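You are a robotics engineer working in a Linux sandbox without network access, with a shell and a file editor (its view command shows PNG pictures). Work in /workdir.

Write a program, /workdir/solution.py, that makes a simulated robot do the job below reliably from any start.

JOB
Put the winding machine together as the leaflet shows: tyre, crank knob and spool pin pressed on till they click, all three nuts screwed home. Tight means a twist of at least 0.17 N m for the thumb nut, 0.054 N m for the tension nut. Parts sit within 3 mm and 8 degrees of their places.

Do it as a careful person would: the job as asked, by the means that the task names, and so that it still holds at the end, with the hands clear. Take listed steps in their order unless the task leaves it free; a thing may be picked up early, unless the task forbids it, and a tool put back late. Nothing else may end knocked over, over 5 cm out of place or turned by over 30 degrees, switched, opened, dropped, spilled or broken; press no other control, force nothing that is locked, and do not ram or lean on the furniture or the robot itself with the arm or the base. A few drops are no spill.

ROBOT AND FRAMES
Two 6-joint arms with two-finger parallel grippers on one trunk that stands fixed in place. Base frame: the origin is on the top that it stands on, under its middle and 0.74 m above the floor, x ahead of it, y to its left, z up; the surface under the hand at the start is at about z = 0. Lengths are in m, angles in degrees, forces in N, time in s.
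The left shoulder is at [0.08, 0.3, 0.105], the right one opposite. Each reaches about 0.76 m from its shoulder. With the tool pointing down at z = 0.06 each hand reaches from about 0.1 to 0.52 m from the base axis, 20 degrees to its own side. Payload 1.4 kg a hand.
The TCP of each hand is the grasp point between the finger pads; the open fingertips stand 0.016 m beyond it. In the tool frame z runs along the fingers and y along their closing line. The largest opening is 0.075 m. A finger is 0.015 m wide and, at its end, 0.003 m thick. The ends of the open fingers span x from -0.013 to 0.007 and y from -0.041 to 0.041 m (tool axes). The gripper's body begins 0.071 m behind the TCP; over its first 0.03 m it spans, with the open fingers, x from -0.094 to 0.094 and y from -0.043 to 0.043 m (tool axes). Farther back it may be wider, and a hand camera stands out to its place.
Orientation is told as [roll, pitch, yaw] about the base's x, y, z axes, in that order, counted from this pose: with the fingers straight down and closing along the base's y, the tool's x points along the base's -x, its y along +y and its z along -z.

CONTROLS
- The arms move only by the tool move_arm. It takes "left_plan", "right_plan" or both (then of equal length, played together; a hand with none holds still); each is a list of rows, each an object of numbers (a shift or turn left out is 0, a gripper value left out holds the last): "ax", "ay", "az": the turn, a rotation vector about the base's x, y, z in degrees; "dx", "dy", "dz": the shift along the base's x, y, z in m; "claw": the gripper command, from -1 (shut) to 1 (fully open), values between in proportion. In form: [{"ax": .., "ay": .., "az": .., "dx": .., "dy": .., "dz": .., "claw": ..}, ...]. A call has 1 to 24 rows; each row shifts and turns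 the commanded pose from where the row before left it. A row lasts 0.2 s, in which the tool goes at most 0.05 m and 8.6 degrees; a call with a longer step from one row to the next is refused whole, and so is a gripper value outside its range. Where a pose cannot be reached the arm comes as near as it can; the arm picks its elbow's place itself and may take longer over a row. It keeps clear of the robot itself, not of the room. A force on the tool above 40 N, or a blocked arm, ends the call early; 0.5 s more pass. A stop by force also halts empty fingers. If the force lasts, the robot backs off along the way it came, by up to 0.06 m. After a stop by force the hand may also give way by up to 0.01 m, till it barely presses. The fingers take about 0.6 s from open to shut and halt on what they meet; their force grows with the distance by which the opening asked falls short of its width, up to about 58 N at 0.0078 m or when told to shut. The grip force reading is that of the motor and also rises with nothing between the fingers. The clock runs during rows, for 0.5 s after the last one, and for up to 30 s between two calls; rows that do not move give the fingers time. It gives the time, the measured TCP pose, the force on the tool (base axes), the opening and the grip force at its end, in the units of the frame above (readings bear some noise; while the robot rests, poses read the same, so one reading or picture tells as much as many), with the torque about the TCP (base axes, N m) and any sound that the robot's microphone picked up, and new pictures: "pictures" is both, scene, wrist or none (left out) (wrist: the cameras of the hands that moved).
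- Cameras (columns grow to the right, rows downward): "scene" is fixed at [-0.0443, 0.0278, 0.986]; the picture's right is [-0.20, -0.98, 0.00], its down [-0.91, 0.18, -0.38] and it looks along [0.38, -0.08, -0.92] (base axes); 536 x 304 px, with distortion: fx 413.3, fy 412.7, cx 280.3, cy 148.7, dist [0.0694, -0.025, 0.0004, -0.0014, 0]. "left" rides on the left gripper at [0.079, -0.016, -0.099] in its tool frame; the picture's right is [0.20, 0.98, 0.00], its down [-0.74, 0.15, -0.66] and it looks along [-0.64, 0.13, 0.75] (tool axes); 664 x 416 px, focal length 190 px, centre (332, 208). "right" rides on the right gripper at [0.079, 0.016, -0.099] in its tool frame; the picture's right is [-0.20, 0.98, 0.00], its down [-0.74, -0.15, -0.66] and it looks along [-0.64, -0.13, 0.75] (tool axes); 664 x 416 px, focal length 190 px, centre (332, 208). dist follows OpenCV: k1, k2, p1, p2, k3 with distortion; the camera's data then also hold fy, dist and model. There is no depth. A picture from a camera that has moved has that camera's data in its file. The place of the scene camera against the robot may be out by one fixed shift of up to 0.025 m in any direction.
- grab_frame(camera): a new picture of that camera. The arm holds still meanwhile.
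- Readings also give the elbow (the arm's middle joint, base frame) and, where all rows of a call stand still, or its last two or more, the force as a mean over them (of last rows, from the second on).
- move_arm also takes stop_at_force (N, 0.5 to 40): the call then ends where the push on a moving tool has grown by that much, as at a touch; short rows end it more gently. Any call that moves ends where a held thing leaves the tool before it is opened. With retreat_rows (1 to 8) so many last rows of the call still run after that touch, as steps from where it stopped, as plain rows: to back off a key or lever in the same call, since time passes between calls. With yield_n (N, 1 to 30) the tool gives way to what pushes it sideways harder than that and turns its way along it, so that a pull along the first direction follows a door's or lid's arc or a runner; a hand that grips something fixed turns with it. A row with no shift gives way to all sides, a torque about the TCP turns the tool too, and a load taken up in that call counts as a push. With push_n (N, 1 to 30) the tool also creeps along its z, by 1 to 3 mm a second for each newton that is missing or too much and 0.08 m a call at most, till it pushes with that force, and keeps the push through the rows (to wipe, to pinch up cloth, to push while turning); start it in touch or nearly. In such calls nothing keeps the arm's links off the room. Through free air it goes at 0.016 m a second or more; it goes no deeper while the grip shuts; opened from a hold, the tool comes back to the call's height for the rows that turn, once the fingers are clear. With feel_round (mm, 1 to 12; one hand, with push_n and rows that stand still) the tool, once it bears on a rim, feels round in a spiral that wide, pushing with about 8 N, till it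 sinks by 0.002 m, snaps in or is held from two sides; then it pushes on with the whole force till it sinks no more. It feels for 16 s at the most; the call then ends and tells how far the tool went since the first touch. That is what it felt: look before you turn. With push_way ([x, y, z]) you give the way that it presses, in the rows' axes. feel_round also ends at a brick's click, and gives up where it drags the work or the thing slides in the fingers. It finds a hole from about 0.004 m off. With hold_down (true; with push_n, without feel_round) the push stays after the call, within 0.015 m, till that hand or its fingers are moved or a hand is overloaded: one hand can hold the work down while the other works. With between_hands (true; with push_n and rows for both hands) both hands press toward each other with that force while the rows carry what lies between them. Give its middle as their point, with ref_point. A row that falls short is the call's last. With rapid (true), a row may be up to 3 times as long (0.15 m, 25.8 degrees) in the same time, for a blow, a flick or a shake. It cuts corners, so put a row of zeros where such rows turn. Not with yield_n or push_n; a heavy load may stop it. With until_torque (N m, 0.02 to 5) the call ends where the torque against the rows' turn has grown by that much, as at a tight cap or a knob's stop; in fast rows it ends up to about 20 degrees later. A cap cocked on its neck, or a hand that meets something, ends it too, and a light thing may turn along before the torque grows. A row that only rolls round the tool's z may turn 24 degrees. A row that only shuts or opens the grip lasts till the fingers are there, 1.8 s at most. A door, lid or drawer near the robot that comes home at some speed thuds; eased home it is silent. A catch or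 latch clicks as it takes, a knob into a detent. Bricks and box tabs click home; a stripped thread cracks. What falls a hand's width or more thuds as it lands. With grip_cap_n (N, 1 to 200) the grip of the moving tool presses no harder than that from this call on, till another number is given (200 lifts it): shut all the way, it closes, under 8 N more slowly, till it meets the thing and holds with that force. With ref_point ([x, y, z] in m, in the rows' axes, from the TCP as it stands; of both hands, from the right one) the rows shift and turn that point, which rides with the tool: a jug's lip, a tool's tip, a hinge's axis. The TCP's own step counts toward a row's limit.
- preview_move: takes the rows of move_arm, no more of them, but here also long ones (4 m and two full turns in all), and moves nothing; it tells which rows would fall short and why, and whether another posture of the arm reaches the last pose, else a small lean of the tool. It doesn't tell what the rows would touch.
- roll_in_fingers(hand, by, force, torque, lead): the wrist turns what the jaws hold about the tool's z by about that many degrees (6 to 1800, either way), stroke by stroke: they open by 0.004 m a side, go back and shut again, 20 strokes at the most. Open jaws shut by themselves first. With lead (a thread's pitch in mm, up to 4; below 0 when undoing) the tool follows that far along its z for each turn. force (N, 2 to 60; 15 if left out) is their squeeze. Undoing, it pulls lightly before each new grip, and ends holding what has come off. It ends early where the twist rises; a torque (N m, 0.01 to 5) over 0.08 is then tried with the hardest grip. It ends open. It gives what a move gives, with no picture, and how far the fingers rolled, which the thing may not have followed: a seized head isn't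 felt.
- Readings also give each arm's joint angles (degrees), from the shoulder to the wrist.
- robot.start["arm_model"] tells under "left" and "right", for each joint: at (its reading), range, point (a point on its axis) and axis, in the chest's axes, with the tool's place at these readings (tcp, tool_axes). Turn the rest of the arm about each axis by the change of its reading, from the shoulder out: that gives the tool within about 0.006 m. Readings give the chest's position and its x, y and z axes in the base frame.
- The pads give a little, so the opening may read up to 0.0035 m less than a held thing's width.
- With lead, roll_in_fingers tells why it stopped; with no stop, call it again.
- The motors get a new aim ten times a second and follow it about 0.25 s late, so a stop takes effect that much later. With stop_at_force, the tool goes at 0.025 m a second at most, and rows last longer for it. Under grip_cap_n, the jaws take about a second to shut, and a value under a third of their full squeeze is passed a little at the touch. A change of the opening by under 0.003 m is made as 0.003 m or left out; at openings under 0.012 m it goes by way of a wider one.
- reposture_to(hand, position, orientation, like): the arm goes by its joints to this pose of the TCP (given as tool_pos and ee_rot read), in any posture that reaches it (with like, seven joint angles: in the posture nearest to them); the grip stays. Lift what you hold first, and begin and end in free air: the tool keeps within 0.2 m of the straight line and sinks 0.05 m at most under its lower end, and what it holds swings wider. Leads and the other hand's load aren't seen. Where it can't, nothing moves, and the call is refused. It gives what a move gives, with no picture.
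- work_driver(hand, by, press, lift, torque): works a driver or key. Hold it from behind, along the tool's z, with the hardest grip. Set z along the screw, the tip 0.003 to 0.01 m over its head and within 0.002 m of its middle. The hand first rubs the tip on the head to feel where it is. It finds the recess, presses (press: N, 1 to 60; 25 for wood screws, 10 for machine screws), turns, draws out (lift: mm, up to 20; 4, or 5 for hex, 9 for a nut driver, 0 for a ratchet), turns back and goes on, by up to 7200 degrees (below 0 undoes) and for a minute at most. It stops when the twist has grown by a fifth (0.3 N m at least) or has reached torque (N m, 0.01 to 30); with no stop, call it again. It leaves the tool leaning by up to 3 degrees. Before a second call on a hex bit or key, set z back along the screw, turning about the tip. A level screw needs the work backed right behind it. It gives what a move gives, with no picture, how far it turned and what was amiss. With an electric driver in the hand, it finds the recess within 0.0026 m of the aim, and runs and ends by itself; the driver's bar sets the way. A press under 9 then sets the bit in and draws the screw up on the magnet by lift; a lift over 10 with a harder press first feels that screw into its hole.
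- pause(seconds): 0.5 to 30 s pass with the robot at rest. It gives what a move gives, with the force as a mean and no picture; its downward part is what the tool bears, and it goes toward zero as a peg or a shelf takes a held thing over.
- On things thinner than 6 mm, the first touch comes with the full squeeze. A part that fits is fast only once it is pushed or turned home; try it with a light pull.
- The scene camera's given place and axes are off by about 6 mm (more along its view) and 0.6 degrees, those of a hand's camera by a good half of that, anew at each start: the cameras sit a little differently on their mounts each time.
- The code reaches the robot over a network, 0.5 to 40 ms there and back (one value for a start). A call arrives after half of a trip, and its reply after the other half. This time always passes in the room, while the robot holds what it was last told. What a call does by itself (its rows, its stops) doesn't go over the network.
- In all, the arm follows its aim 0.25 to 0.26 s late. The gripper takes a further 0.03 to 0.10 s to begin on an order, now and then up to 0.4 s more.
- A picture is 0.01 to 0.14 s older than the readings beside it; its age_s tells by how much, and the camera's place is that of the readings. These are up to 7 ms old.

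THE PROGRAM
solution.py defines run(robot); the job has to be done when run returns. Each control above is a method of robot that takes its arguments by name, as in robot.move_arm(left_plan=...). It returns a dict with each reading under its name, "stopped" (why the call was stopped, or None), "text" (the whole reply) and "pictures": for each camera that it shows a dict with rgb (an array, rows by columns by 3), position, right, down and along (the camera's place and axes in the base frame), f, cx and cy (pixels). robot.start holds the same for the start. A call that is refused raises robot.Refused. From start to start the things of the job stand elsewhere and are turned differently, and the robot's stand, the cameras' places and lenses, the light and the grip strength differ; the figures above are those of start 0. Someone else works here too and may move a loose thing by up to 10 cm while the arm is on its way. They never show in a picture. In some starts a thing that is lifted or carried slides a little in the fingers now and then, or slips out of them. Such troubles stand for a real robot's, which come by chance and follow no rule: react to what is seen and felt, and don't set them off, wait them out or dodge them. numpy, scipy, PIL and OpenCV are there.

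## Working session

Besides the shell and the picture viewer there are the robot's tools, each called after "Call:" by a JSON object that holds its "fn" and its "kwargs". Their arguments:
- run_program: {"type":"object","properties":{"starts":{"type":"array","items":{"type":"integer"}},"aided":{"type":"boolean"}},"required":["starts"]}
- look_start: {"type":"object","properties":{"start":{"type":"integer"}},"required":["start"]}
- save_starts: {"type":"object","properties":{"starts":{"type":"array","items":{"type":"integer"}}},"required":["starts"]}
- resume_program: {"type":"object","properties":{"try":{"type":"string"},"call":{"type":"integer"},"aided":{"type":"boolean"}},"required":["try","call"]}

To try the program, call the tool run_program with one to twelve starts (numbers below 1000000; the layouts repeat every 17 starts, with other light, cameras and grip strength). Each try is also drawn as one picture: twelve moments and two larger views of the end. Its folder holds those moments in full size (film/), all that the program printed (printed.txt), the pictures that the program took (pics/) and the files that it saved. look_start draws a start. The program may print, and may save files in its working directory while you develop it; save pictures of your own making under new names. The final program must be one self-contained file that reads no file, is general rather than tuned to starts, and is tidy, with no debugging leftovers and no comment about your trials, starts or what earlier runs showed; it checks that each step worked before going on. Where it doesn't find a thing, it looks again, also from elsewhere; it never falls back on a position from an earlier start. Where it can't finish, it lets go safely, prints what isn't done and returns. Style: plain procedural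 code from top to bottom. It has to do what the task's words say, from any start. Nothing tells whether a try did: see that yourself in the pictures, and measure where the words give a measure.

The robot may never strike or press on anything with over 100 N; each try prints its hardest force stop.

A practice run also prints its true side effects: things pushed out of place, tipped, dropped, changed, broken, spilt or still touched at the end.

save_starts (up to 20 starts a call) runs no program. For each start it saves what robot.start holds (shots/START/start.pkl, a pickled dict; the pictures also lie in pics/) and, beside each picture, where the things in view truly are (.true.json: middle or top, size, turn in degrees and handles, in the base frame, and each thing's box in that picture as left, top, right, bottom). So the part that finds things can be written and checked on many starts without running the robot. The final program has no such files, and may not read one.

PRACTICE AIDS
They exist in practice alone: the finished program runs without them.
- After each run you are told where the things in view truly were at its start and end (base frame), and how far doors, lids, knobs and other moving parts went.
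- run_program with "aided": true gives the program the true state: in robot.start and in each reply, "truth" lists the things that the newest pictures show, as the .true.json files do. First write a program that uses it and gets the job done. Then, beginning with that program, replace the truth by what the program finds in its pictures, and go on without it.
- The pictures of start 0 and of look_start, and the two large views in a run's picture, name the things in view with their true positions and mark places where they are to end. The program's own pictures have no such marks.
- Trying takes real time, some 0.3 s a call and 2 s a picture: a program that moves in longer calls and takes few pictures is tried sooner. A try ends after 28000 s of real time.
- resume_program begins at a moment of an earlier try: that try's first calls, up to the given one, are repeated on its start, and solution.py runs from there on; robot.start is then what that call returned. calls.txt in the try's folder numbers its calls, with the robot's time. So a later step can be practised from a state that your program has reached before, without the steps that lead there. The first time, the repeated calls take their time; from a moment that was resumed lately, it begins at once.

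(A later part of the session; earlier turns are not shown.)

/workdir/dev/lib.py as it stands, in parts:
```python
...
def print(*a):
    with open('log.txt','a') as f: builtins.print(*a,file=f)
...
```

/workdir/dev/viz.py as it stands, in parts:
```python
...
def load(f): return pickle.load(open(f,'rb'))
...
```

```bash
cd /workdir && cat dev/harness.py dev/exp.py dev/data.py dev/viz.py dev/mont.py dev/build.py; cat tmp/t2.py; cat solution.py; ls runs; ls start0/pics
```

```text
import os; os.environ['OMP_NUM_THREADS']=os.environ['OPENBLAS_NUM_THREADS']='1'
import builtins,pickle,time,numpy as np,cv2,traceback,sys
cv2.setNumThreads(1)
np.set_printoptions(precision=1,suppress=True,linewidth=200)
H=dict(n=0,calls=0,truth={},time=0)
def log(*a):
    with open('log.txt','a') as f: builtins.print(*a,file=f)
def note_truth(r):
    T={}
    for t in r.get('truth') or []: T.setdefault(t['name'],[]).append(t)
    for k,v in T.items():
        old=[o for o in H['truth'].get(k,[]) if len(v)==1 and k in('spacer','thumb nut','tension disc') and np.linalg.norm(np.subtract(o['centre'],v[0]['centre']))>0.012]
        H['truth'][k]=v+old[:1]
    H['last']=T
class Proxy:
    def __init__(s,robot): s.r=robot; s.start=robot.start; note_truth(s.start)
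    def __getattr__(s,name):
        f=getattr(s.r,name)
        def call(**kw):
            H['calls']+=1
            r=f(**kw); note_truth(r)
            if name=='grab_frame': return r
            if 'time' not in r: log('  #%d'%H['calls'],name,r['text'][:300]); return r
            H['time']=r['time']
            hs=[h for h in('left','right') if h+'_plan' in kw or kw.get('hand')==h] or ['left','right']
            opt={k:v for k,v in kw.items() if not k.endswith('_plan') and k!='hand'}
            ex=[l for l in r['text'].split('\n') if l and not l.startswith(('time','left_','right_','chest','left joints','right joints','pictures','truth','truly'))]
            for h in hs:
                rows=kw.get(h+'_plan',[]); d=np.array([[w.get(k,0) for k in('dx','dy','dz')] for w in rows]).reshape(-1,3).sum(0)*1e3
                cl=[(w['claw']+1)*37.5 for w in rows if 'claw' in w]
                log('  #%d t%.1f %s %s n%d d%s%s %s-> p%s F%s T%s w%.1f g%.0f'%(H['calls'],r['time'],h[0],name if name!='move_arm' else '',len(rows),d,' c%.0f'%cl[-1] if cl else '',opt or '',np.array(r[h+'_tool_pos'])*1e3,np.array(r[h+'_force']).round().astype(int),r[h+'_ft_torque'],r[h+'_width']*1e3,r[h+'_gripper_force']),r['stopped'] or '',' | '.join(ex)[:500])
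            return r
        return call
def hook(core):
    "save every shot's picture and pose"
    core.print=log; orig=core.shot_from
    def shot_from(arm,picture):
        sh=orig(arm,picture); sh['n']=H['n']; os.makedirs('sh',exist_ok=True)
        cv2.imwrite('sh/%03d.png'%H['n'],picture['rgb'][...,::-1])
        pickle.dump(dict(hand=arm['hand'],q=sh['q'],tool=sh['tool'],pose=sh['pose'],width=arm['width'],truth=H.get('last'),base=list(core.cell.get('places',[])),call=H['calls'],time=H['time']),open('sh/%03d.pkl'%H['n'],'wb'))
        log('  shot %d %s'%(H['n'],arm['hand'][0])); H['n']+=1
        return sh
    core.shot_from=shot_from
def load_shot(core,d,n):
    m=pickle.load(open('%s/sh/%03d.pkl'%(d,n),'rb')); rgb=cv2.imread('%s/sh/%03d.png'%(d,n))[...,::-1].copy()
    return dict(core.develop(dict(rgb=rgb,f=190.5,cx=332,cy=208)),**{**m,'hand':core.finger_frames(m['tool'],m['width'])+[(core.PALM,m['tool'])]},side=m['hand'],n=n)
def which(start):
    for s in range(17):
        d=pickle.load(open('/workdir/shots/%d/start.pkl'%s,'rb'))
        if np.allclose(d['left_tool_pos']+d['right_tool_pos'],list(start['left_tool_pos'])+list(start['right_tool_pos']),atol=4e-4): return s
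def preload(core,robot,s):
    "offline calibration of a start; gives truth->own frame"
    arms,places,Tb=pickle.load(open('/workdir/tmp/cal%d.pkl'%s,'rb'))
    core.cell.update(robot=robot,arms=arms,places=places); core.take_readings(robot.start)
    for a in arms.values(): a['sightings']=a['sightings'][::2]
    H['M']=places[0]@core.inv(Tb); H['core']=core
def true(name,k=0):
    t=H['truth'][name][k]; return H['core'].carry(H['M'],np.array(t['centre']))
def rel(name):
    "truth of things in the base's frame"
    c=H['core']; b=H['truth']['winding machine base'][0]; Tb=c.frame(np.r_[b['centre'][:2],0],c.turn(c.Z,b['yaw']))
    return [(c.carry(c.inv(Tb),np.array(t['centre']))*1e3,'yaw',(t['yaw']-b['yaw']+180)%360-180,'tilt',t['tilt'],t['foot_top_z']) for t in H['last'].get(name,[])]
from harness import *
import core; hook(core)
from core import *
I=np.eye(4)
TN={'spindle':'winder spindle','tyre':'rubber tyre','wheel':'drive wheel','bar':'bearing bar','disc':'tension disc','crank':'crank arm','knob':'crank knob','bobbin':'steel bobbin','spool':'winder spool'}
# hand, width, tip height over foot, height, grip
P={'spindle':('left',12,18,46,25),'tyre':('left',26,2.5,10,6),'wheel':('right',17.7,18,46,40),'spacer':('right',15.3,9,20,25),'bar':('right',30,0.5,8,50),'thumb nut':('right',24,4.5,14,25),
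'disc':('left',26,-1,6,20),'tension nut':('left',21.2,4.5,14,25),'crank':('right',19,1.5,19,30),'knob':('left',16.6,13,28,50),'spool pin':('left',20,2.5,57,50),'bobbin':('left',20,1.5,12,20),'spool':('left',28,28,43,20)}
def yaw_of(T): return np.degrees(np.arctan2(T[1,0],T[0,0]))
def up(mm): return shift_of(Z*mm*MM)
def tpose(name,k=0):
    t=H['truth'][TN.get(name,name)][k]; c=carry(H['M'],np.array(t['centre']))
    return frame(c,turn(Z,t['yaw']+yaw_of(H['M'])))@frame((-0.013 if name=='crank' else 0,0,-P[name][3]/2*MM))
def pick(name,T,yaw,at=(0,0)):
    h,w,tip,ht,g=P[name]; A=cell['arms'][h]; body=BODIES[name]
    def G(T,y): return pointing(carry(T,np.r_[at,tip+16.5]*MM),y)
    hov=max(25,ht-tip+12); az=bearing_from(A,T[:3,3]); y1=yaw+(70 if (yaw-az+180)%360-180<0 else -70)
    travel(A,up(hov)@G(T,y1),width=0.06); s1=look(A); glide(A,[up(hov)@G(T,yaw)]); s2=look(A)
    views=[(s,body,I,s['hand']) for s in(s1,s2)]
    poses=[T,T@frame(R=turn(Z,180))] if name=='bar' else [T,T@frame((0.026,0,0),turn(Z,180))] if name=='crank' else [T]
    T1,m=search(views,poses,grid(5,5,1.6,0.8))
    T2,info,f=settle(views,T1,spread_of((2,2,1.5),(0.3,0.3,3 if name in('bar','crank','wheel') else 0.01)),(1.5,1,1,1),wobble=spread_of(0.3,0.15))
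    log('PICK',name,'merit %.2f found %.2f'%(m,f),(T2-T)[:3,3]*1e3,yaw_of(T2)-yaw_of(T))
    if name in('bar','crank'): yaw+=(yaw_of(T2)-yaw+90)%180-90
    glide(A,[up(hov)@G(T2,yaw)],width=(w+14)*MM); glide(A,[up(3)@G(T2,yaw)],pace=0.02); arrive(A,G(T2,yaw)); look(A)
    set_jaws(A,0,grip_cap_n=g); held=inv(tool_now(A))@T2; held[1,3]=0 if name not in('bar','crank') else held[1,3]-carry(held,np.r_[at,0]*MM)[1]
    log('  prior',held[:3,3]*1e3)
    held=inhand(A,name,held,look(A)); glide(A,[up(25)@tool_now(A)],pace=0.015)
    return A,held
def inhand(A,name,held,s):
    T=s['tool']@held; R=s['tool'][:3,:3]; views=[(s,BODIES[name],I,s['hand'])]; K=np.kron(np.eye(2),R)
    T1,m=search(views,[T],grid(4,1,0,0.5)@R.T)
    T2,info,f=settle(views,T,K@spread_of((2,0.5,0.4),(0.7,2,2 if name in('bar','crank','wheel') else 0.01))@K.T,(1.5,1,1,1),guess=T1)
    held=inv(s['tool'])@T2; log('  HELD merit %.2f found %.2f'%(m,f),held[:3,3]*1e3,'axis',np.degrees(held[:2,2]))
    return held
def seatpose(post,z,yaw=0): return cell['places'][-1]@frame(np.r_[POSTS[post] if isinstance(post,str) else post,z]*MM,turn(Z,yaw))
def hover(A,name,held,S,top,yaw,screens=(),height=0.125):
    "S seat pose; gives tool pose at seat and refined held"
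    def tool_for(S,held):
        if name in('bar','crank','wheel'): return S@inv(held)
        T=pointing((0,0,0),yaw); a=(T@held)[:3,2]; R=cv2.Rodrigues(np.cross(a,Z))[0]; T=frame(R=R)@T
        return shift_of(S[:3,3]-(T@held)[:3,3])@T
    lift=top-S[2,3]*1e3+3
    travel(A,up(lift+6)@tool_for(S,held),height); arrive(A,up(lift)@tool_for(S,held),2*MM,2); s=look(A)
    held=inhand(A,name,held,s); Pb=sight_base(s,[(BODIES[name],s['tool']@held)]+list(screens)); B=cell['places'][-1]
    log('  base found %.2f'%s['found'],(Pb@inv(B)@S-S)[:3,3]*1e3); S=shift_of((Pb@inv(B)@S-S)[:3,3])@S
    return tool_for(S,held),held,lift
def state(A,T,tag=''):
    d=twist_between(T,tool_now(A)); log('   >>',tag,d[:3]*1e3,np.degrees(d[3:])); return d[2]*1e3
def setup(robot):
    s=which(robot.start); preload(core,Proxy(robot),s); return s,cell['arms']['left'],cell['arms']['right']
def home(A): travel(A,pointing((0.27,0.3*A['side'],0.14),0),0.13)
from harness import *
import core,glob,re
from core import *
TN={'spindle':'winder spindle','tyre':'rubber tyre','wheel':'drive wheel','bar':'bearing bar','disc':'tension disc','crank':'crank arm','knob':'crank knob','bobbin':'steel bobbin','spool':'winder spool'}
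NT={v:k for k,v in TN.items()}
def folder(s): return sorted(glob.glob('/workdir/runs/01[345]_start%d'%s))[-1]
def load(s,hand=None,d=None):
    d=d or folder(s); arms,places,truth=pickle.load(open(d+'/cell.pkl','rb')); cell.update(arms=arms,places=places); shots=[]; T={}
    for n,h in re.findall(r'SURVEY (\d+) (\w+)',open(d+'/log.txt').read()):
        m=pickle.load(open('%s/sh/%03d.pkl'%(d,int(n)),'rb'))
        for k,v in m['truth'].items():
            for t in v:
                L=T.setdefault(NT.get(k,k),[])
                L[:]=[o for o in L if np.linalg.norm(np.subtract(o['centre'],t['centre']))>0.012]+[t]
        if hand in(None,h):
            sh=load_shot(core,d,int(n)); sh['arm']=A=arms[h]; t=true_chain(A,sh['q'])[0]; sh.update(tool=t,pose=t@camera_on_tool(A),hand=finger_frames(t,sh['width'])+[(PALM,t)]); shots.append(sh)
    b=T['winding machine base'][0]; M=places[0]@inv(frame(np.r_[b['centre'][:2],0],turn(Z,b['yaw'])))
    for L in T.values():
        for t in L: t['own']=carry(M,np.array(t['centre']))
    return shots,T,M
import pickle, numpy as np, cv2,glob
from PIL import Image
def load(f): return pickle.load(open(f,'rb'))
def proj(p,P):
    P=np.asarray(P)-p['position']; z=P@p['along']
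    return np.stack([P@p['right']/z*p['f']+p['cx'],P@p['down']/z*p['f']+p['cy']],-1)
def upright(p,c,half=0.03,n=440,up=(0,0,1)):
    "virtual camera looking at c"
    d=np.array(c)-p['position']; D=np.linalg.norm(d); d/=D
    r=np.cross(d,up); r/=np.linalg.norm(r); dn=np.cross(d,r)
    s=np.linspace(-half,half,n); U,V=np.meshgrid(s,s)
    uv=proj(p,np.array(c)+U[...,None]*r+V[...,None]*dn).astype('f4')
    return cv2.remap(p['rgb'],uv[...,0]-.5,uv[...,1]-.5,cv2.INTER_CUBIC)
def sheet(ims,cols,name,labels=None):
    ims=[np.ascontiguousarray(i) for i in ims]
    if labels:
        for i,l in zip(ims,labels): cv2.putText(i,str(l),(3,14),0,0.5,(255,0,255),1)
    while len(ims)%cols: ims.append(ims[0]*0)
    Image.fromarray(np.vstack([np.hstack(ims[i:i+cols]) for i in range(0,len(ims),cols)])).save(name)
def crop(core,shot,name,T,half=24,k=5,draw=True,size=None):
    "zoomed upright crop with model edges"
    c=core; uv=c.pixels(shot,c.place_of(name,T)); d=np.linalg.norm(c.place_of(name,T)-shot['pose'][:3,3])
    s=k*d/0.19; n=int(2*half*k); M=np.array([[-s,0,n/2+s*uv[0]],[0,-s,n/2+s*uv[1]]])
    im=cv2.warpAffine(shot['image'],M,(n,n),flags=cv2.INTER_CUBIC).clip(0,255).astype(np.uint8)
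    if draw:
        for p in c.visible_edges(shot,c.BODIES[name],T,shot['hand'])[1]@M[:,:2].T+M[:,2]: cv2.circle(im,(int(p[0]),int(p[1])),1,(0,255,0),-1)
    return im
import sys;sys.path.insert(0,'/workdir/dev')
from viz import *
# usage: mont.py run cols half k n1 n2 ...   crops round the fingertips
d=sys.argv[1]; cols,half,k=int(sys.argv[2]),int(sys.argv[3]),float(sys.argv[4]); ims=[];lab=[]
for n in sys.argv[5:]:
    dd=d
    if ':' in n: dd,n=n.split(':')
    im=cv2.imread('/workdir/runs/%s/sh/%03d.png'%(dd,int(n)))[::-1,::-1,::-1]
    if half: im=im[max(0,228-half):228+half,332-half:332+half]
    ims.append(cv2.resize(im,None,fx=k,fy=k,interpolation=cv2.INTER_CUBIC)); lab.append(n)
sheet(ims,cols,'/workdir/tmp/a.png',lab)
import glob
def text(): return '\n\n'.join(open(f).read() for f in sorted(glob.glob('/workdir/src/p*.py')))
if __name__=='__main__': open('/workdir/dev/core.py','w').write(text())
import sys; sys.path.insert(0,'/workdir/dev')
from data import *
N={'left':['spindle','tyre','disc','disc','tension nut','knob','spool pin','bobbin','spool'],'right':['wheel','spacer','spacer','bar','thumb nut','thumb nut','crank']}
for s in map(int,sys.argv[1:]):
  res={}
  for hand in('left','right'):
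    shots,T,M=load(s,hand); t0=time.time(); side=shots[0]['arm']['side']
    tr=find_tray(shots,side); cell['trays']=[tr]
    tiles=tiles_round(shots,np.r_[0.3,tr[1][1,3],0],(240,180)); out=[]
    th=identify(shots,tiles,N[hand]); res[hand]=(tr,th)
    for t in th:
        k=t['name']; L=T.get(k,[]); d=[np.linalg.norm((t['place']-x['own'])[:2])*1e3 for x in L]
        rival=max([o['merit'] for o in cell['options'] if o['name']==k and all(u['spot']!=o['spot'] for u in th if u['name']==k)]+[0])
        s_='%s %.0f/%.0f'%(k[:4]+k[-1],t['merit']*100,rival*100)
        if L:
            x=L[int(np.argmin(d))]
            if min(d)>7: s_+=' OFF%.0f'%min(d)
            if abs(x['tilt']-tilt_of(t['pose']))>6: s_+=' T%.0f~%.0f'%(tilt_of(t['pose']),x['tilt'])
        else: s_+=' ?%.0f'%tilt_of(t['pose'])
        out.append(s_)
    print(s,hand[0],'%.0fs'%(time.time()-t0),'MISSING' if len(th)<len(N[hand]) else '',' | '.join(out),flush=True)
  pickle.dump(res,open('/workdir/tmp/scan%d.pkl'%s,'wb'))
import sys; sys.path.insert(0,'/workdir/dev')
from exp import *
import re
def run(robot):
    s,L,R=setup(robot); rb=cell['robot']; data=[]
    travel(L,pointing(polar(L,-20,0.25,0.12),-20)); here=chain(L,joints_now(L))[0]
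    def probe(T):
        mid=up(60)@T
        rep=rb.r.preview_move(left_plan=[row_between(here,mid),row_between(mid,T)]); t=rep.get('left hand would fall short','')
        return t
    if s==0:
      for x,y,yaws in((0.3,0.3,(-90,0,90)),(0.25,0.1,(-130,-40,50)),(0.15,0.1,(-150,-65,20))):
        for yaw in yaws:
            out=[]
            for lean in(-60,-50,-40,-20,0,30,40,50):
                T=pointing((x,y,-0.01),yaw,lean); t=probe(T); m=re.search(r'short by ([\d.]+)',t)
                out.append('%d:%s%s%s'%(lean,t[:8].replace('row ','').strip(' (r'),'B' if 'body' in t else 'J' if 'joint' in t else '',m.group(1) if m else 'ok'))
            log('Q',x,y,yaw,' '.join(out))
    else:
        rng=np.random.default_rng(s)
        for k in range(1200):
            b=rng.uniform(-110,90); r=rng.uniform(0.06,0.2) if s==5 else rng.uniform(0.1,0.42)
            p=polar(L,b,r,rng.uniform(0.015,0.1)); T=pointing(p,b+rng.uniform(-115,115),rng.uniform(-55,40)*rng.choice([0,1,1]))
            if s==5: T=T@frame(R=turn(X,rng.uniform(-25,25)*rng.choice([0,1])))
            q,miss=solve(L,T,np.radians([-b,20,100,60,90,0]),chain)
            if abs(miss).max()>1e-3: continue
            rep=rb.r.preview_move(left_plan=[row_between(here,T)]); data.append((T,q,rep.get('left hand would fall short','')))
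        pickle.dump((data,L),open('probe.pkl','wb'))
002_start1
003_start0
004_start0
005_start0
005_start17
006_start0
006_start16
006_start5
006_start7
006_start8
006_start9
007_start5
008_start0
008_start5
009_start5
010_start0
010_start5
011_start0
011_start5
011_start9
012_start0
012_start16
012_start5
012_start9
013_start0
013_start3
014_start1
014_start10
014_start11
014_start12
014_start13
014_start2
014_start4
014_start5
014_start6
014_start7
014_start8
014_start9
015_start14
015_start15
015_start16
016_start0
016_start5
017_start0
017_start5
017_start7
000_left.json
000_left.png
000_right.json
000_right.png
000_scene.json
000_scene.png
```

View /workdir/start0/pics/000_scene.png

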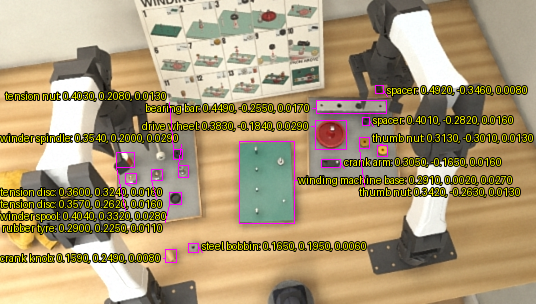

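```bash
cd /workdir && ls tmp | tr '\n' ' '; cat runs/012_start5/log.txt | cut -c1-260 | head -90
```

```text
a.png a.py b.png ba.py c1.py cal.pkl cal0.pkl cal16.pkl cal5.pkl cal7.pkl cal8.pkl cal9.pkl col0.pkl col9.pkl fing.pkl fing.py fitall.py fp.py g.py g2.py leaf_bot.png leaf_mid.png leaf_top.png m0.png m1.png m2.png m2.py m3.py m4.py model.py mont.py o1 o2 par_bearing bar.pkl par_crank arm.pkl par_crank knob.pkl par_drive wheel.pkl par_rubber tyre.pkl par_spacer.pkl par_spool pin.pkl par_steel bobbin.pkl par_tension disc.pkl par_tension nut.pkl par_thumb nut.pkl par_winder spindle.pkl par_winder spool.pkl patch.py pl.py posts.py rect.py sc.py sc2.py scan0.pkl scan1.pkl scan10.pkl scan11.pkl scan12.pkl scan13.pkl scan14.pkl scan15.pkl scan16.pkl scan2.pkl scan3.pkl scan4.pkl scan5.pkl scan6.pkl scan7.pkl scan8.pkl scan9.pkl side.pkl sv.py t1.py t2.py t3.py t4.py top.py   #1 t3.2 l  n13 d[-133.4  -61.9  -25.3] c60 -> p[263.1 234.6  84.8] F[0 2 2] T[0.04, 0.0, 0.02] w60.1 g0  
  shot 0 l
  #3 t5.8 l  n10 d[ 2.3 -0.1 -1.9] -> p[264.6 234.1  80.3] F[-6  1 -3] T[0.02, -0.06, 0.01] w60.1 g0  
  shot 1 l
PICK spindle merit 0.40 found 0.59 [ 0.2  1.6 -0.1] -0.00014660683055467416
  #5 t7.1 l  n1 d[1.8 2.3 2.5] c26 -> p[267.  236.8  81.4] F[0 0 0] T[-0.04, -0.01, 0.01] w26.0 g0  
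  #6 t8.1 l  n2 d[ -0.7  -0.7 -35.6] -> p[268.5 236.3  49.8] F[1 0 2] T[0.02, 0.07, -0.05] w26.0 g0  
  #7 t8.8 l  n1 d[-3.1  0.1 -7.6] -> p[264.5 236.3  43. ] F[1 0 1] T[0.02, 0.04, 0.0] w26.0 g0  
  shot 2 l
  #9 t10.3 l  n1 d[0. 0. 0.] c0 {'grip_cap_n': 25}-> p[263.9 236.5  41.2] F[-2  1  0] T[-0.02, 0.0, -0.01] w11.1 g25  
  prior [-1.6  0.  33.5]
  shot 3 l
  HELD merit 0.39 found 0.57 [-2.3 -0.2 33.5] axis [ 0.6 -0.2]
  #11 t11.3 l  n2 d[ 0.1  0.2 25. ] -> p[262.7 236.9  62.9] F[ 0  0 -2] T[-0.01, -0.02, -0.02] w11.1 g25  
  #12 t14.2 l  n12 d[  -4.1 -267.9   14.3] -> p[261.5 -33.3  80.4] F[ 0 -1  1] T[0.06, 0.01, -0.01] w11.1 g26  
  #13 t14.9 l  n1 d[-3.7  2.1 -9.9] -> p[257.2 -29.5  68.4] F[ 6 -6  1] T[0.04, 0.04, 0.02] w11.1 g26  
  #14 t15.7 l  n1 d[ 0.8 -1.6  2.4] -> p[257.1 -31.1  69.4] F[ 1  0 -1] T[0.03, 0.0, -0.05] w11.1 g26  
  shot 4 l
  HELD merit 0.37 found 0.59 [-3.   0.2 33.5] axis [ 1.6 -0.6]
  base found 0.72 [-0.5 -0.2  0.7]
  #16 t16.4 l  n1 d[ 0.3 -0.   5. ] -> p[255.9 -31.1  76.4] F[-4  9 -3] T[-0.01, -0.08, -0.03] w11.1 g26  
  #17 t17.2 l  n1 d[ 1.2 -0.2 -6.1] -> p[257.9 -31.4  72.5] F[0 1 0] T[-0.01, 0.01, 0.0] w11.1 g26  
  #18 t17.9 l  n1 d[-0.2  0.5 -2.4] -> p[258.5 -31.6  70.3] F[0 1 0] T[0.06, 0.02, 0.04] w11.1 g25  
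  #19 t18.6 l  n1 d[-0.6  0.7 -0.8] -> p[257.7 -30.6  69.7] F[-4  3 -1] T[-0.01, -0.04, -0.01] w11.1 g25  
TRY (0, 0)
   >> start [-0.   0.1 17.8] [ 0.1  0.1 -0.3]
  #20 t21.1 l  n10 d[0. 0. 0.] {'push_n': 4}-> p[258.4 -31.2  51.7] F[ 2 -1  4] T[0.0, -0.05, 0.01] w11.1 g25  
   >> pushed [ 0.6 -0.3 -0.4] [-0.2 -0.2 -0.3]
  #21 t21.9 l  n1 d[0. 0. 4.] -> p[258.1 -30.8  52. ] F[-1  2  0] T[0.0, -0.05, 0.02] w11.1 g26  
  #22 t23.6 l  n6 d[ 0.4  0.  22.7] -> p[258.6 -30.4  70.3] F[-2  1 -1] T[-0.03, -0.08, -0.01] w11.1 g25  
  shot 5 l
  HELD merit 0.41 found 0.59 [-3.3  0.2 33.6] axis [ 2.1 -0.7]
  #24 t24.3 l  n1 d[ 0.  -1.1  3.8] -> p[258.8 -30.9  73.3] F[0 0 0] T[0.01, -0.02, 0.0] w11.1 g25  
  #25 t25.1 l  n1 d[-0.2 -0.7 -3.1] -> p[258.  -31.5  72.7] F[ 1 -1  2] T[0.02, -0.03, 0.01] w11.1 g25  
  #26 t25.8 l  n1 d[ 0.5 -0.2 -2.6] -> p[258.4 -32.8  71.8] F[-1  0  0] T[0.04, 0.02, -0.01] w11.1 g25  
  #27 t26.5 l  n1 d[ 0.2  0.7 -1.8] -> p[257.9 -33.1  69.9] F[ 2 -2  2] T[0.01, 0.03, -0.05] w11.1 g26  
  #28 t27.2 l  n1 d[ 0.3  1.3 -0.4] -> p[258.6 -30.5  66.1] F[ 2 -3  0] T[0.06, 0.02, -0.01] w11.1 g25  
  #29 t27.9 l  n1 d[ 0.2 -0.9  3.6] -> p[259.5 -31.1  68.9] F[-1 -2 -2] T[-0.03, -0.01, 0.05] w11.1 g26  
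TRY (1, 0)
   >> start [ 1.  -0.5 15.9] [ 0.  -0.1  0.1]
  #30 t30.5 l  n10 d[0. 0. 0.] {'push_n': 4}-> p[257.7 -31.5  51.7] F[ 1 -3  4] T[0.02, 0.01, -0.04] w11.1 g25  
   >> pushed [-0.  -0.5 -0.5] [-0.1 -0.1  0.1]
  #31 t31.2 l  n1 d[0. 0. 4.] -> p[257.6 -31.3  52.1] F[ 4 -5  1] T[0.02, 0.01, -0.01] w11.1 g26  
  #32 t32.9 l  n6 d[ 0.2  0.1 22.7] -> p[259.1 -32.8  70.8] F[ 3 -5  0] T[0.0, 0.0, 0.02] w11.1 g25  
  shot 6 l
  HELD merit 0.41 found 0.58 [-3.7  0.2 33.6] axis [ 2.7 -0.7]
  #34 t33.7 l  n1 d[-1.5  3.   3.8] -> p[258.4 -29.2  71. ] F[-4  6 -3] T[-0.07, -0.02, -0.04] w11.1 g26  
  #35 t34.4 l  n1 d[-0.7 -0.1 -0.4] -> p[257.3 -30.3  71.7] F[ 1 -3  0] T[0.0, -0.01, 0.01] w11.1 g25  
  #36 t35.1 l  n1 d[-0.   0.6 -1. ] -> p[256.8 -29.2  71.4] F[ 2 -2  1] T[0.02, -0.02, -0.02] w11.1 g25  
  #37 t35.8 l  n1 d[ 0.5 -0.4 -0.9] -> p[256.9 -29.3  69.7] F[ 2 -4  1] T[0.01, 0.01, -0.02] w11.1 g26  
  #38 t36.5 l  n1 d[ 0.6 -0.6  0.7] -> p[256.8 -28.9  69.6] F[ 0  0 -1] T[-0.01, -0.02, -0.02] w11.1 g26  
  #39 t37.3 l  n1 d[ 0.7 -0.9  0.8] -> p[257.9 -30.1  72. ] F[-1  0 -1] T[-0.03, 0.01, 0.03] w11.1 g26  
TRY (-1, 0)
   >> start [-0.4  0.8 18.4] [-0.2 -0.1 -0.1]
  #40 t39.8 l  n10 d[0. 0. 0.] {'push_n': 4}-> p[258.1 -31.   51.7] F[ 1 -2  4] T[0.07, 0.0, -0.01] w11.1 g25  
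   >> pushed [ 0.2 -0.1 -0.7] [-0.6 -0.3 -0.1]
  #41 t40.5 l  n1 d[0. 0. 4.] -> p[256.9 -31.2  51.9] F[-2  5 -1] T[0.0, -0.01, -0.03] w11.1 g25  
  #42 t42.2 l  n6 d[ 0.9  0.4 23.1] -> p[258.5 -30.9  69.5] F[0 1 0] T[-0.02, 0.0, -0.01] w11.1 g25  
  shot 7 l
  HELD merit 0.38 found 0.56 [-3.7  0.2 33.6] axis [ 2.7 -0.7]
  #44 t43.0 l  n1 d[0.6 0.8 5.2] -> p[258.1 -29.8  75.5] F[-4  8 -3] T[-0.05, 0.02, 0.05] w11.1 g26  
  #45 t43.7 l  n1 d[ 1.  -0.3 -5. ] -> p[259.7 -31.   74.9] F[-1  1  0] T[0.02, -0.01, 0.0] w11.1 g25  
  #46 t44.4 l  n1 d[-0.1  0.4 -4.6] -> p[259.6 -30.7  69.9] F[-2  3 -1] T[0.0, 0.0, 0.0] w11.1 g26  
  #47 t45.1 l  n1 d[-0.4  0.7 -0.5] -> p[259.1 -29.8  67.9] F[0 1 0] T[0.02, 0.02, 0.04] w11.1 g25  
  #48 t45.9 l  n1 d[ 0.1 -0.2  1.5] -> p[258.8 -29.8  68. ] F[-2  2  0] T[0.02, -0.02, 0.02] w11.1 g25  
  #49 t46.6 l  n1 d[ 0.3 -0.2  1.5] -> p[259.3 -29.9  70.2] F[-2  2 -2] T[-0.04, -0.03, 0.01] w11.1 g26  
TRY (0, 1)
   >> start [ 0.9  0.6 17.5] [0.1 0.  0. ]
  #50 t49.1 l  n10 d[0. 0. 0.] {'push_n': 4}-> p[258.7 -30.4  51.8] F[ 1 -3  4] T[0.04, 0.02, -0.01] w11.1 g25  
   >> pushed [ 0.7  0.4 -0.1] [-0.2 -0.  -0. ]
  #51 t49.8 l  n1 d[0. 0. 4.] -> p[258.9 -30.   52.1] F[ 1 -3  2] T[0.04, -0.01, -0.04] w11.1 g25  
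  #52 t51.5 l  n6 d[-0.  -0.  22.5] -> p[259.  -29.6  68.2] F[-2  1 -1] T[0.0, 0.03, 0.02] w11.1 g25  
  shot 8 l
  HELD merit 0.40 found 0.59 [-3.8  0.2 33.7] axis [ 2.7 -0.7]
  #54 t52.3 l  n1 d[-1.6 -1.4  5.9] -> p[258.  -30.6  74.2] F[ 0  1 -1] T[-0.02, 0.01, -0.06] w11.1 g25  
  #55 t53.0 l  n1 d[-1.1 -0.7 -4.1] -> p[258.3 -32.3  73.3] F[ 2 -2  0] T[0.02, 0.04, -0.01] w11.1 g26  
  #56 t53.8 l  n1 d[-1.3  0.5 -3.4] -> p[256.7 -30.9  67.8] F[ 2 -2  0] T[0.02, 0.06, -0.03] w11.1 g26  
  #57 t54.5 l  n1 d[-0.2 -0.6  1.7] -> p[256.5 -31.3  67.9] F[ 1  0 -1] T[0.01, 0.02, -0.02] w11.1 g25  
  #58 t55.2 l  n1 d[ 0.  -0.3  1.7] -> p[256.9 -31.7  69.5] F[ 3 -7  1] T[0.04, -0.02, 0.02] w11.1 g25  
TRY (0, -1)
   >> start [-0.6 -0.4 16.9] [0.  0.  0.2]
  #59 t57.7 l  n10 d[0. 0. 0.] {'push_n': 4}-> p[256.7 -31.8  51.8] F[ 2 -3  4] T[0.12, 0.04, 0.0] w11.1 g26  
   >> pushed [-0.7 -0.5 -1.2] [-0.5 -0.5  0. ]
  #60 t58.5 l  n1 d[0. 0. 4.] -> p[256.5 -31.6  51.9] F[0 0 2] T[0.04, 0.01, -0.01] w11.1 g25  
  #61 t60.3 l  n6 d[ 0.3  0.1 23.6] -> p[256.4 -32.1  69.6] F[-1  1 -1] T[-0.03, -0.03, -0.04] w11.1 g26  
  shot 9 l
  HELD merit 0.39 found 0.58 [-3.7  0.2 33.7] axis [ 2.7 -0.7]
  #63 t61.0 l  n1 d[ 2.2 -0.7  5.5] -> p[257.8 -33.4  77.7] F[-3  4 -1] T[-0.02, -0.05, 0.01] w11.1 g25  
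  #64 t61.8 l  n1 d[ 0.9  0.8 -7. ] -> p[258.4 -33.8  73.6] F[ 1 -1  0] T[0.03, 0.0, 0.01] w11.1 g25  
  #65 t62.5 l  n1 d[ 0.5  1.1 -3.5] -> p[258.2 -32.7  69.7] F[ 1 -1  1] T[0.0, 0.03, -0.02] w11.1 g26  
```

View /workdir/tmp/leaf_bot.png

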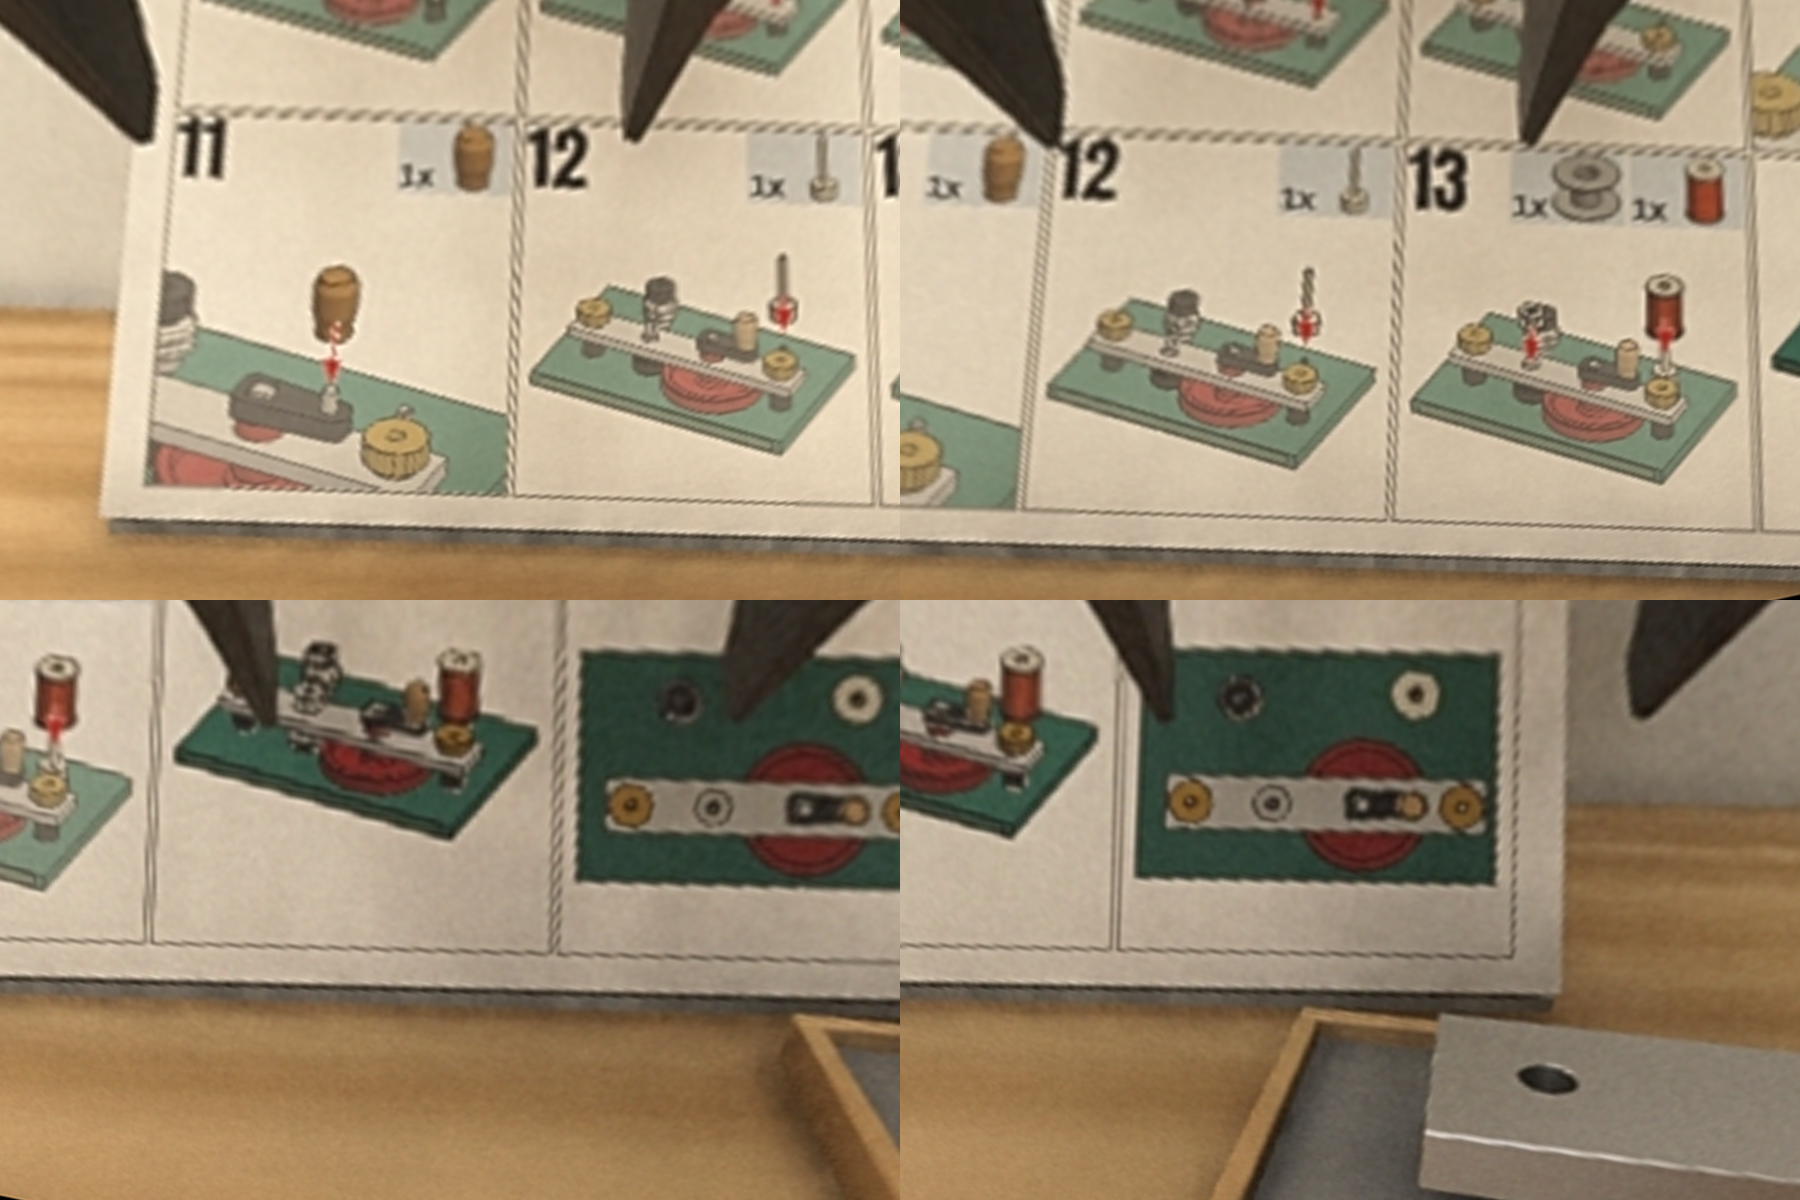

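View /workdir/tmp/leaf_mid.png

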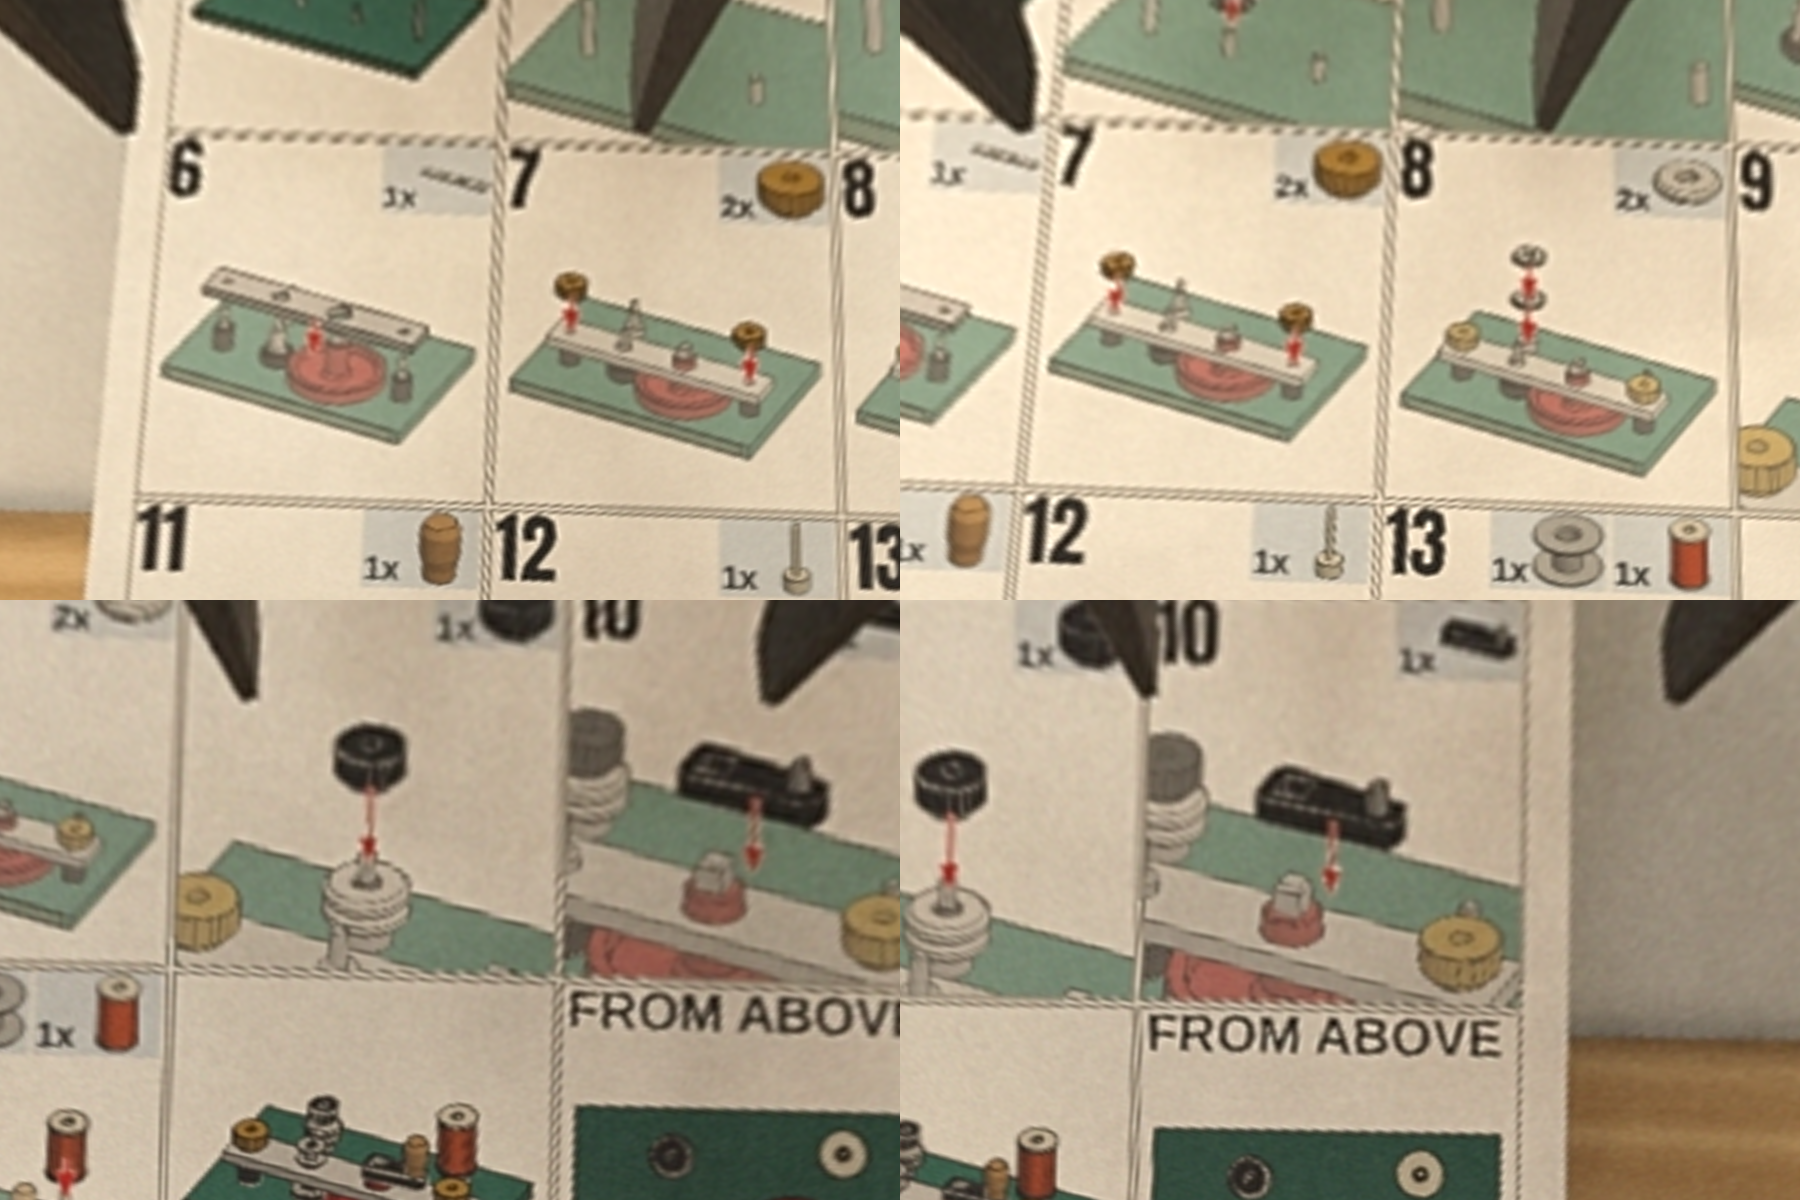

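```bash
cd /workdir && cat shots/5/pics/*scene*.true.json | python -c "
import json,sys
d=json.load(sys.stdin)
for t in (d if isinstance(d,list) else d['things']): print({k:v for k,v in t.items() if k!='box'})" | cut -c1-330; tail -30 runs/012_start5/printed.txt | cut -c1-300; ls runs/012_start5
```

```text
{'name': 'winding machine base', 'centre': [0.289, -0.004, 0.027], 'size': [0.204, 0.132, 0.053], 'yaw': 1.0, 'tilt': 0, 'foot_top_z': [0.0, 0.053]}
{'name': 'winder spindle', 'centre': [0.267, 0.238, 0.029], 'size': [0.022, 0.021, 0.046], 'yaw': 157.0, 'tilt': 0, 'foot_top_z': [0.006, 0.052]}
{'name': 'drive wheel', 'centre': [0.344, -0.18, 0.029], 'size': [0.076, 0.076, 0.046], 'yaw': -87.0, 'tilt': 0, 'foot_top_z': [0.006, 0.052]}
{'name': 'spacer', 'centre': [0.339, -0.293, 0.016], 'size': [0.016, 0.015, 0.02], 'yaw': 83.0, 'tilt': 0, 'foot_top_z': [0.006, 0.026]}
{'name': 'spacer', 'centre': [0.262, -0.321, 0.016], 'size': [0.016, 0.015, 0.02], 'yaw': 92.0, 'tilt': 0, 'foot_top_z': [0.006, 0.026]}
{'name': 'bearing bar', 'centre': [0.427, -0.23, 0.017], 'size': [0.182, 0.03, 0.008], 'yaw': -87.0, 'tilt': 0, 'foot_top_z': [0.013, 0.021]}
{'name': 'crank arm', 'centre': [0.264, -0.182, 0.016], 'size': [0.045, 0.019, 0.019], 'yaw': -87.0, 'tilt': 0, 'foot_top_z': [0.006, 0.025]}
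{'name': 'steel bobbin', 'centre': [0.309, 0.251, 0.012], 'size': [0.02, 0.02, 0.012], 'yaw': -163.0, 'tilt': 0, 'foot_top_z': [0.006, 0.018]}
{'name': 'tension disc', 'centre': [0.347, 0.312, 0.016], 'size': [0.026, 0.026, 0.006], 'yaw': -90.0, 'tilt': 0, 'foot_top_z': [0.013, 0.019]}
{'name': 'tension disc', 'centre': [0.347, 0.25, 0.016], 'size': [0.026, 0.026, 0.006], 'yaw': -90.0, 'tilt': 0, 'foot_top_z': [0.013, 0.019]}
{'name': 'winder spool', 'centre': [0.403, 0.311, 0.028], 'size': [0.028, 0.027, 0.043], 'yaw': 162.0, 'tilt': 0, 'foot_top_z': [0.006, 0.049]}
{'name': 'rubber tyre', 'centre': [0.14, 0.257, 0.005], 'size': [0.026, 0.026, 0.01], 'yaw': -83.0, 'tilt': 0, 'foot_top_z': [0.0, 0.01]}
{'name': 'thumb nut', 'centre': [0.279, -0.259, 0.013], 'size': [0.025, 0.025, 0.014], 'yaw': -87.0, 'tilt': 0, 'foot_top_z': [0.006, 0.02]}
{'name': 'thumb nut', 'centre': [0.313, -0.331, 0.013], 'size': [0.025, 0.025, 0.014], 'yaw': -6.0, 'tilt': 0, 'foot_top_z': [0.006, 0.02]}
{'name': 'crank knob', 'centre': [0.264, 0.312, 0.014], 'size': [0.017, 0.017, 0.028], 'yaw': 144.0, 'tilt': 89, 'foot_top_z': [0.006, 0.023]}
{'name': 'tension nut', 'centre': [0.437, 0.198, 0.013], 'size': [0.022, 0.022, 0.014], 'yaw': -73.0, 'tilt': 0, 'foot_top_z': [0.006, 0.02]}
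calls.txt
film
film.png
log.txt
pics
printed.txt
sh
solution.py
```

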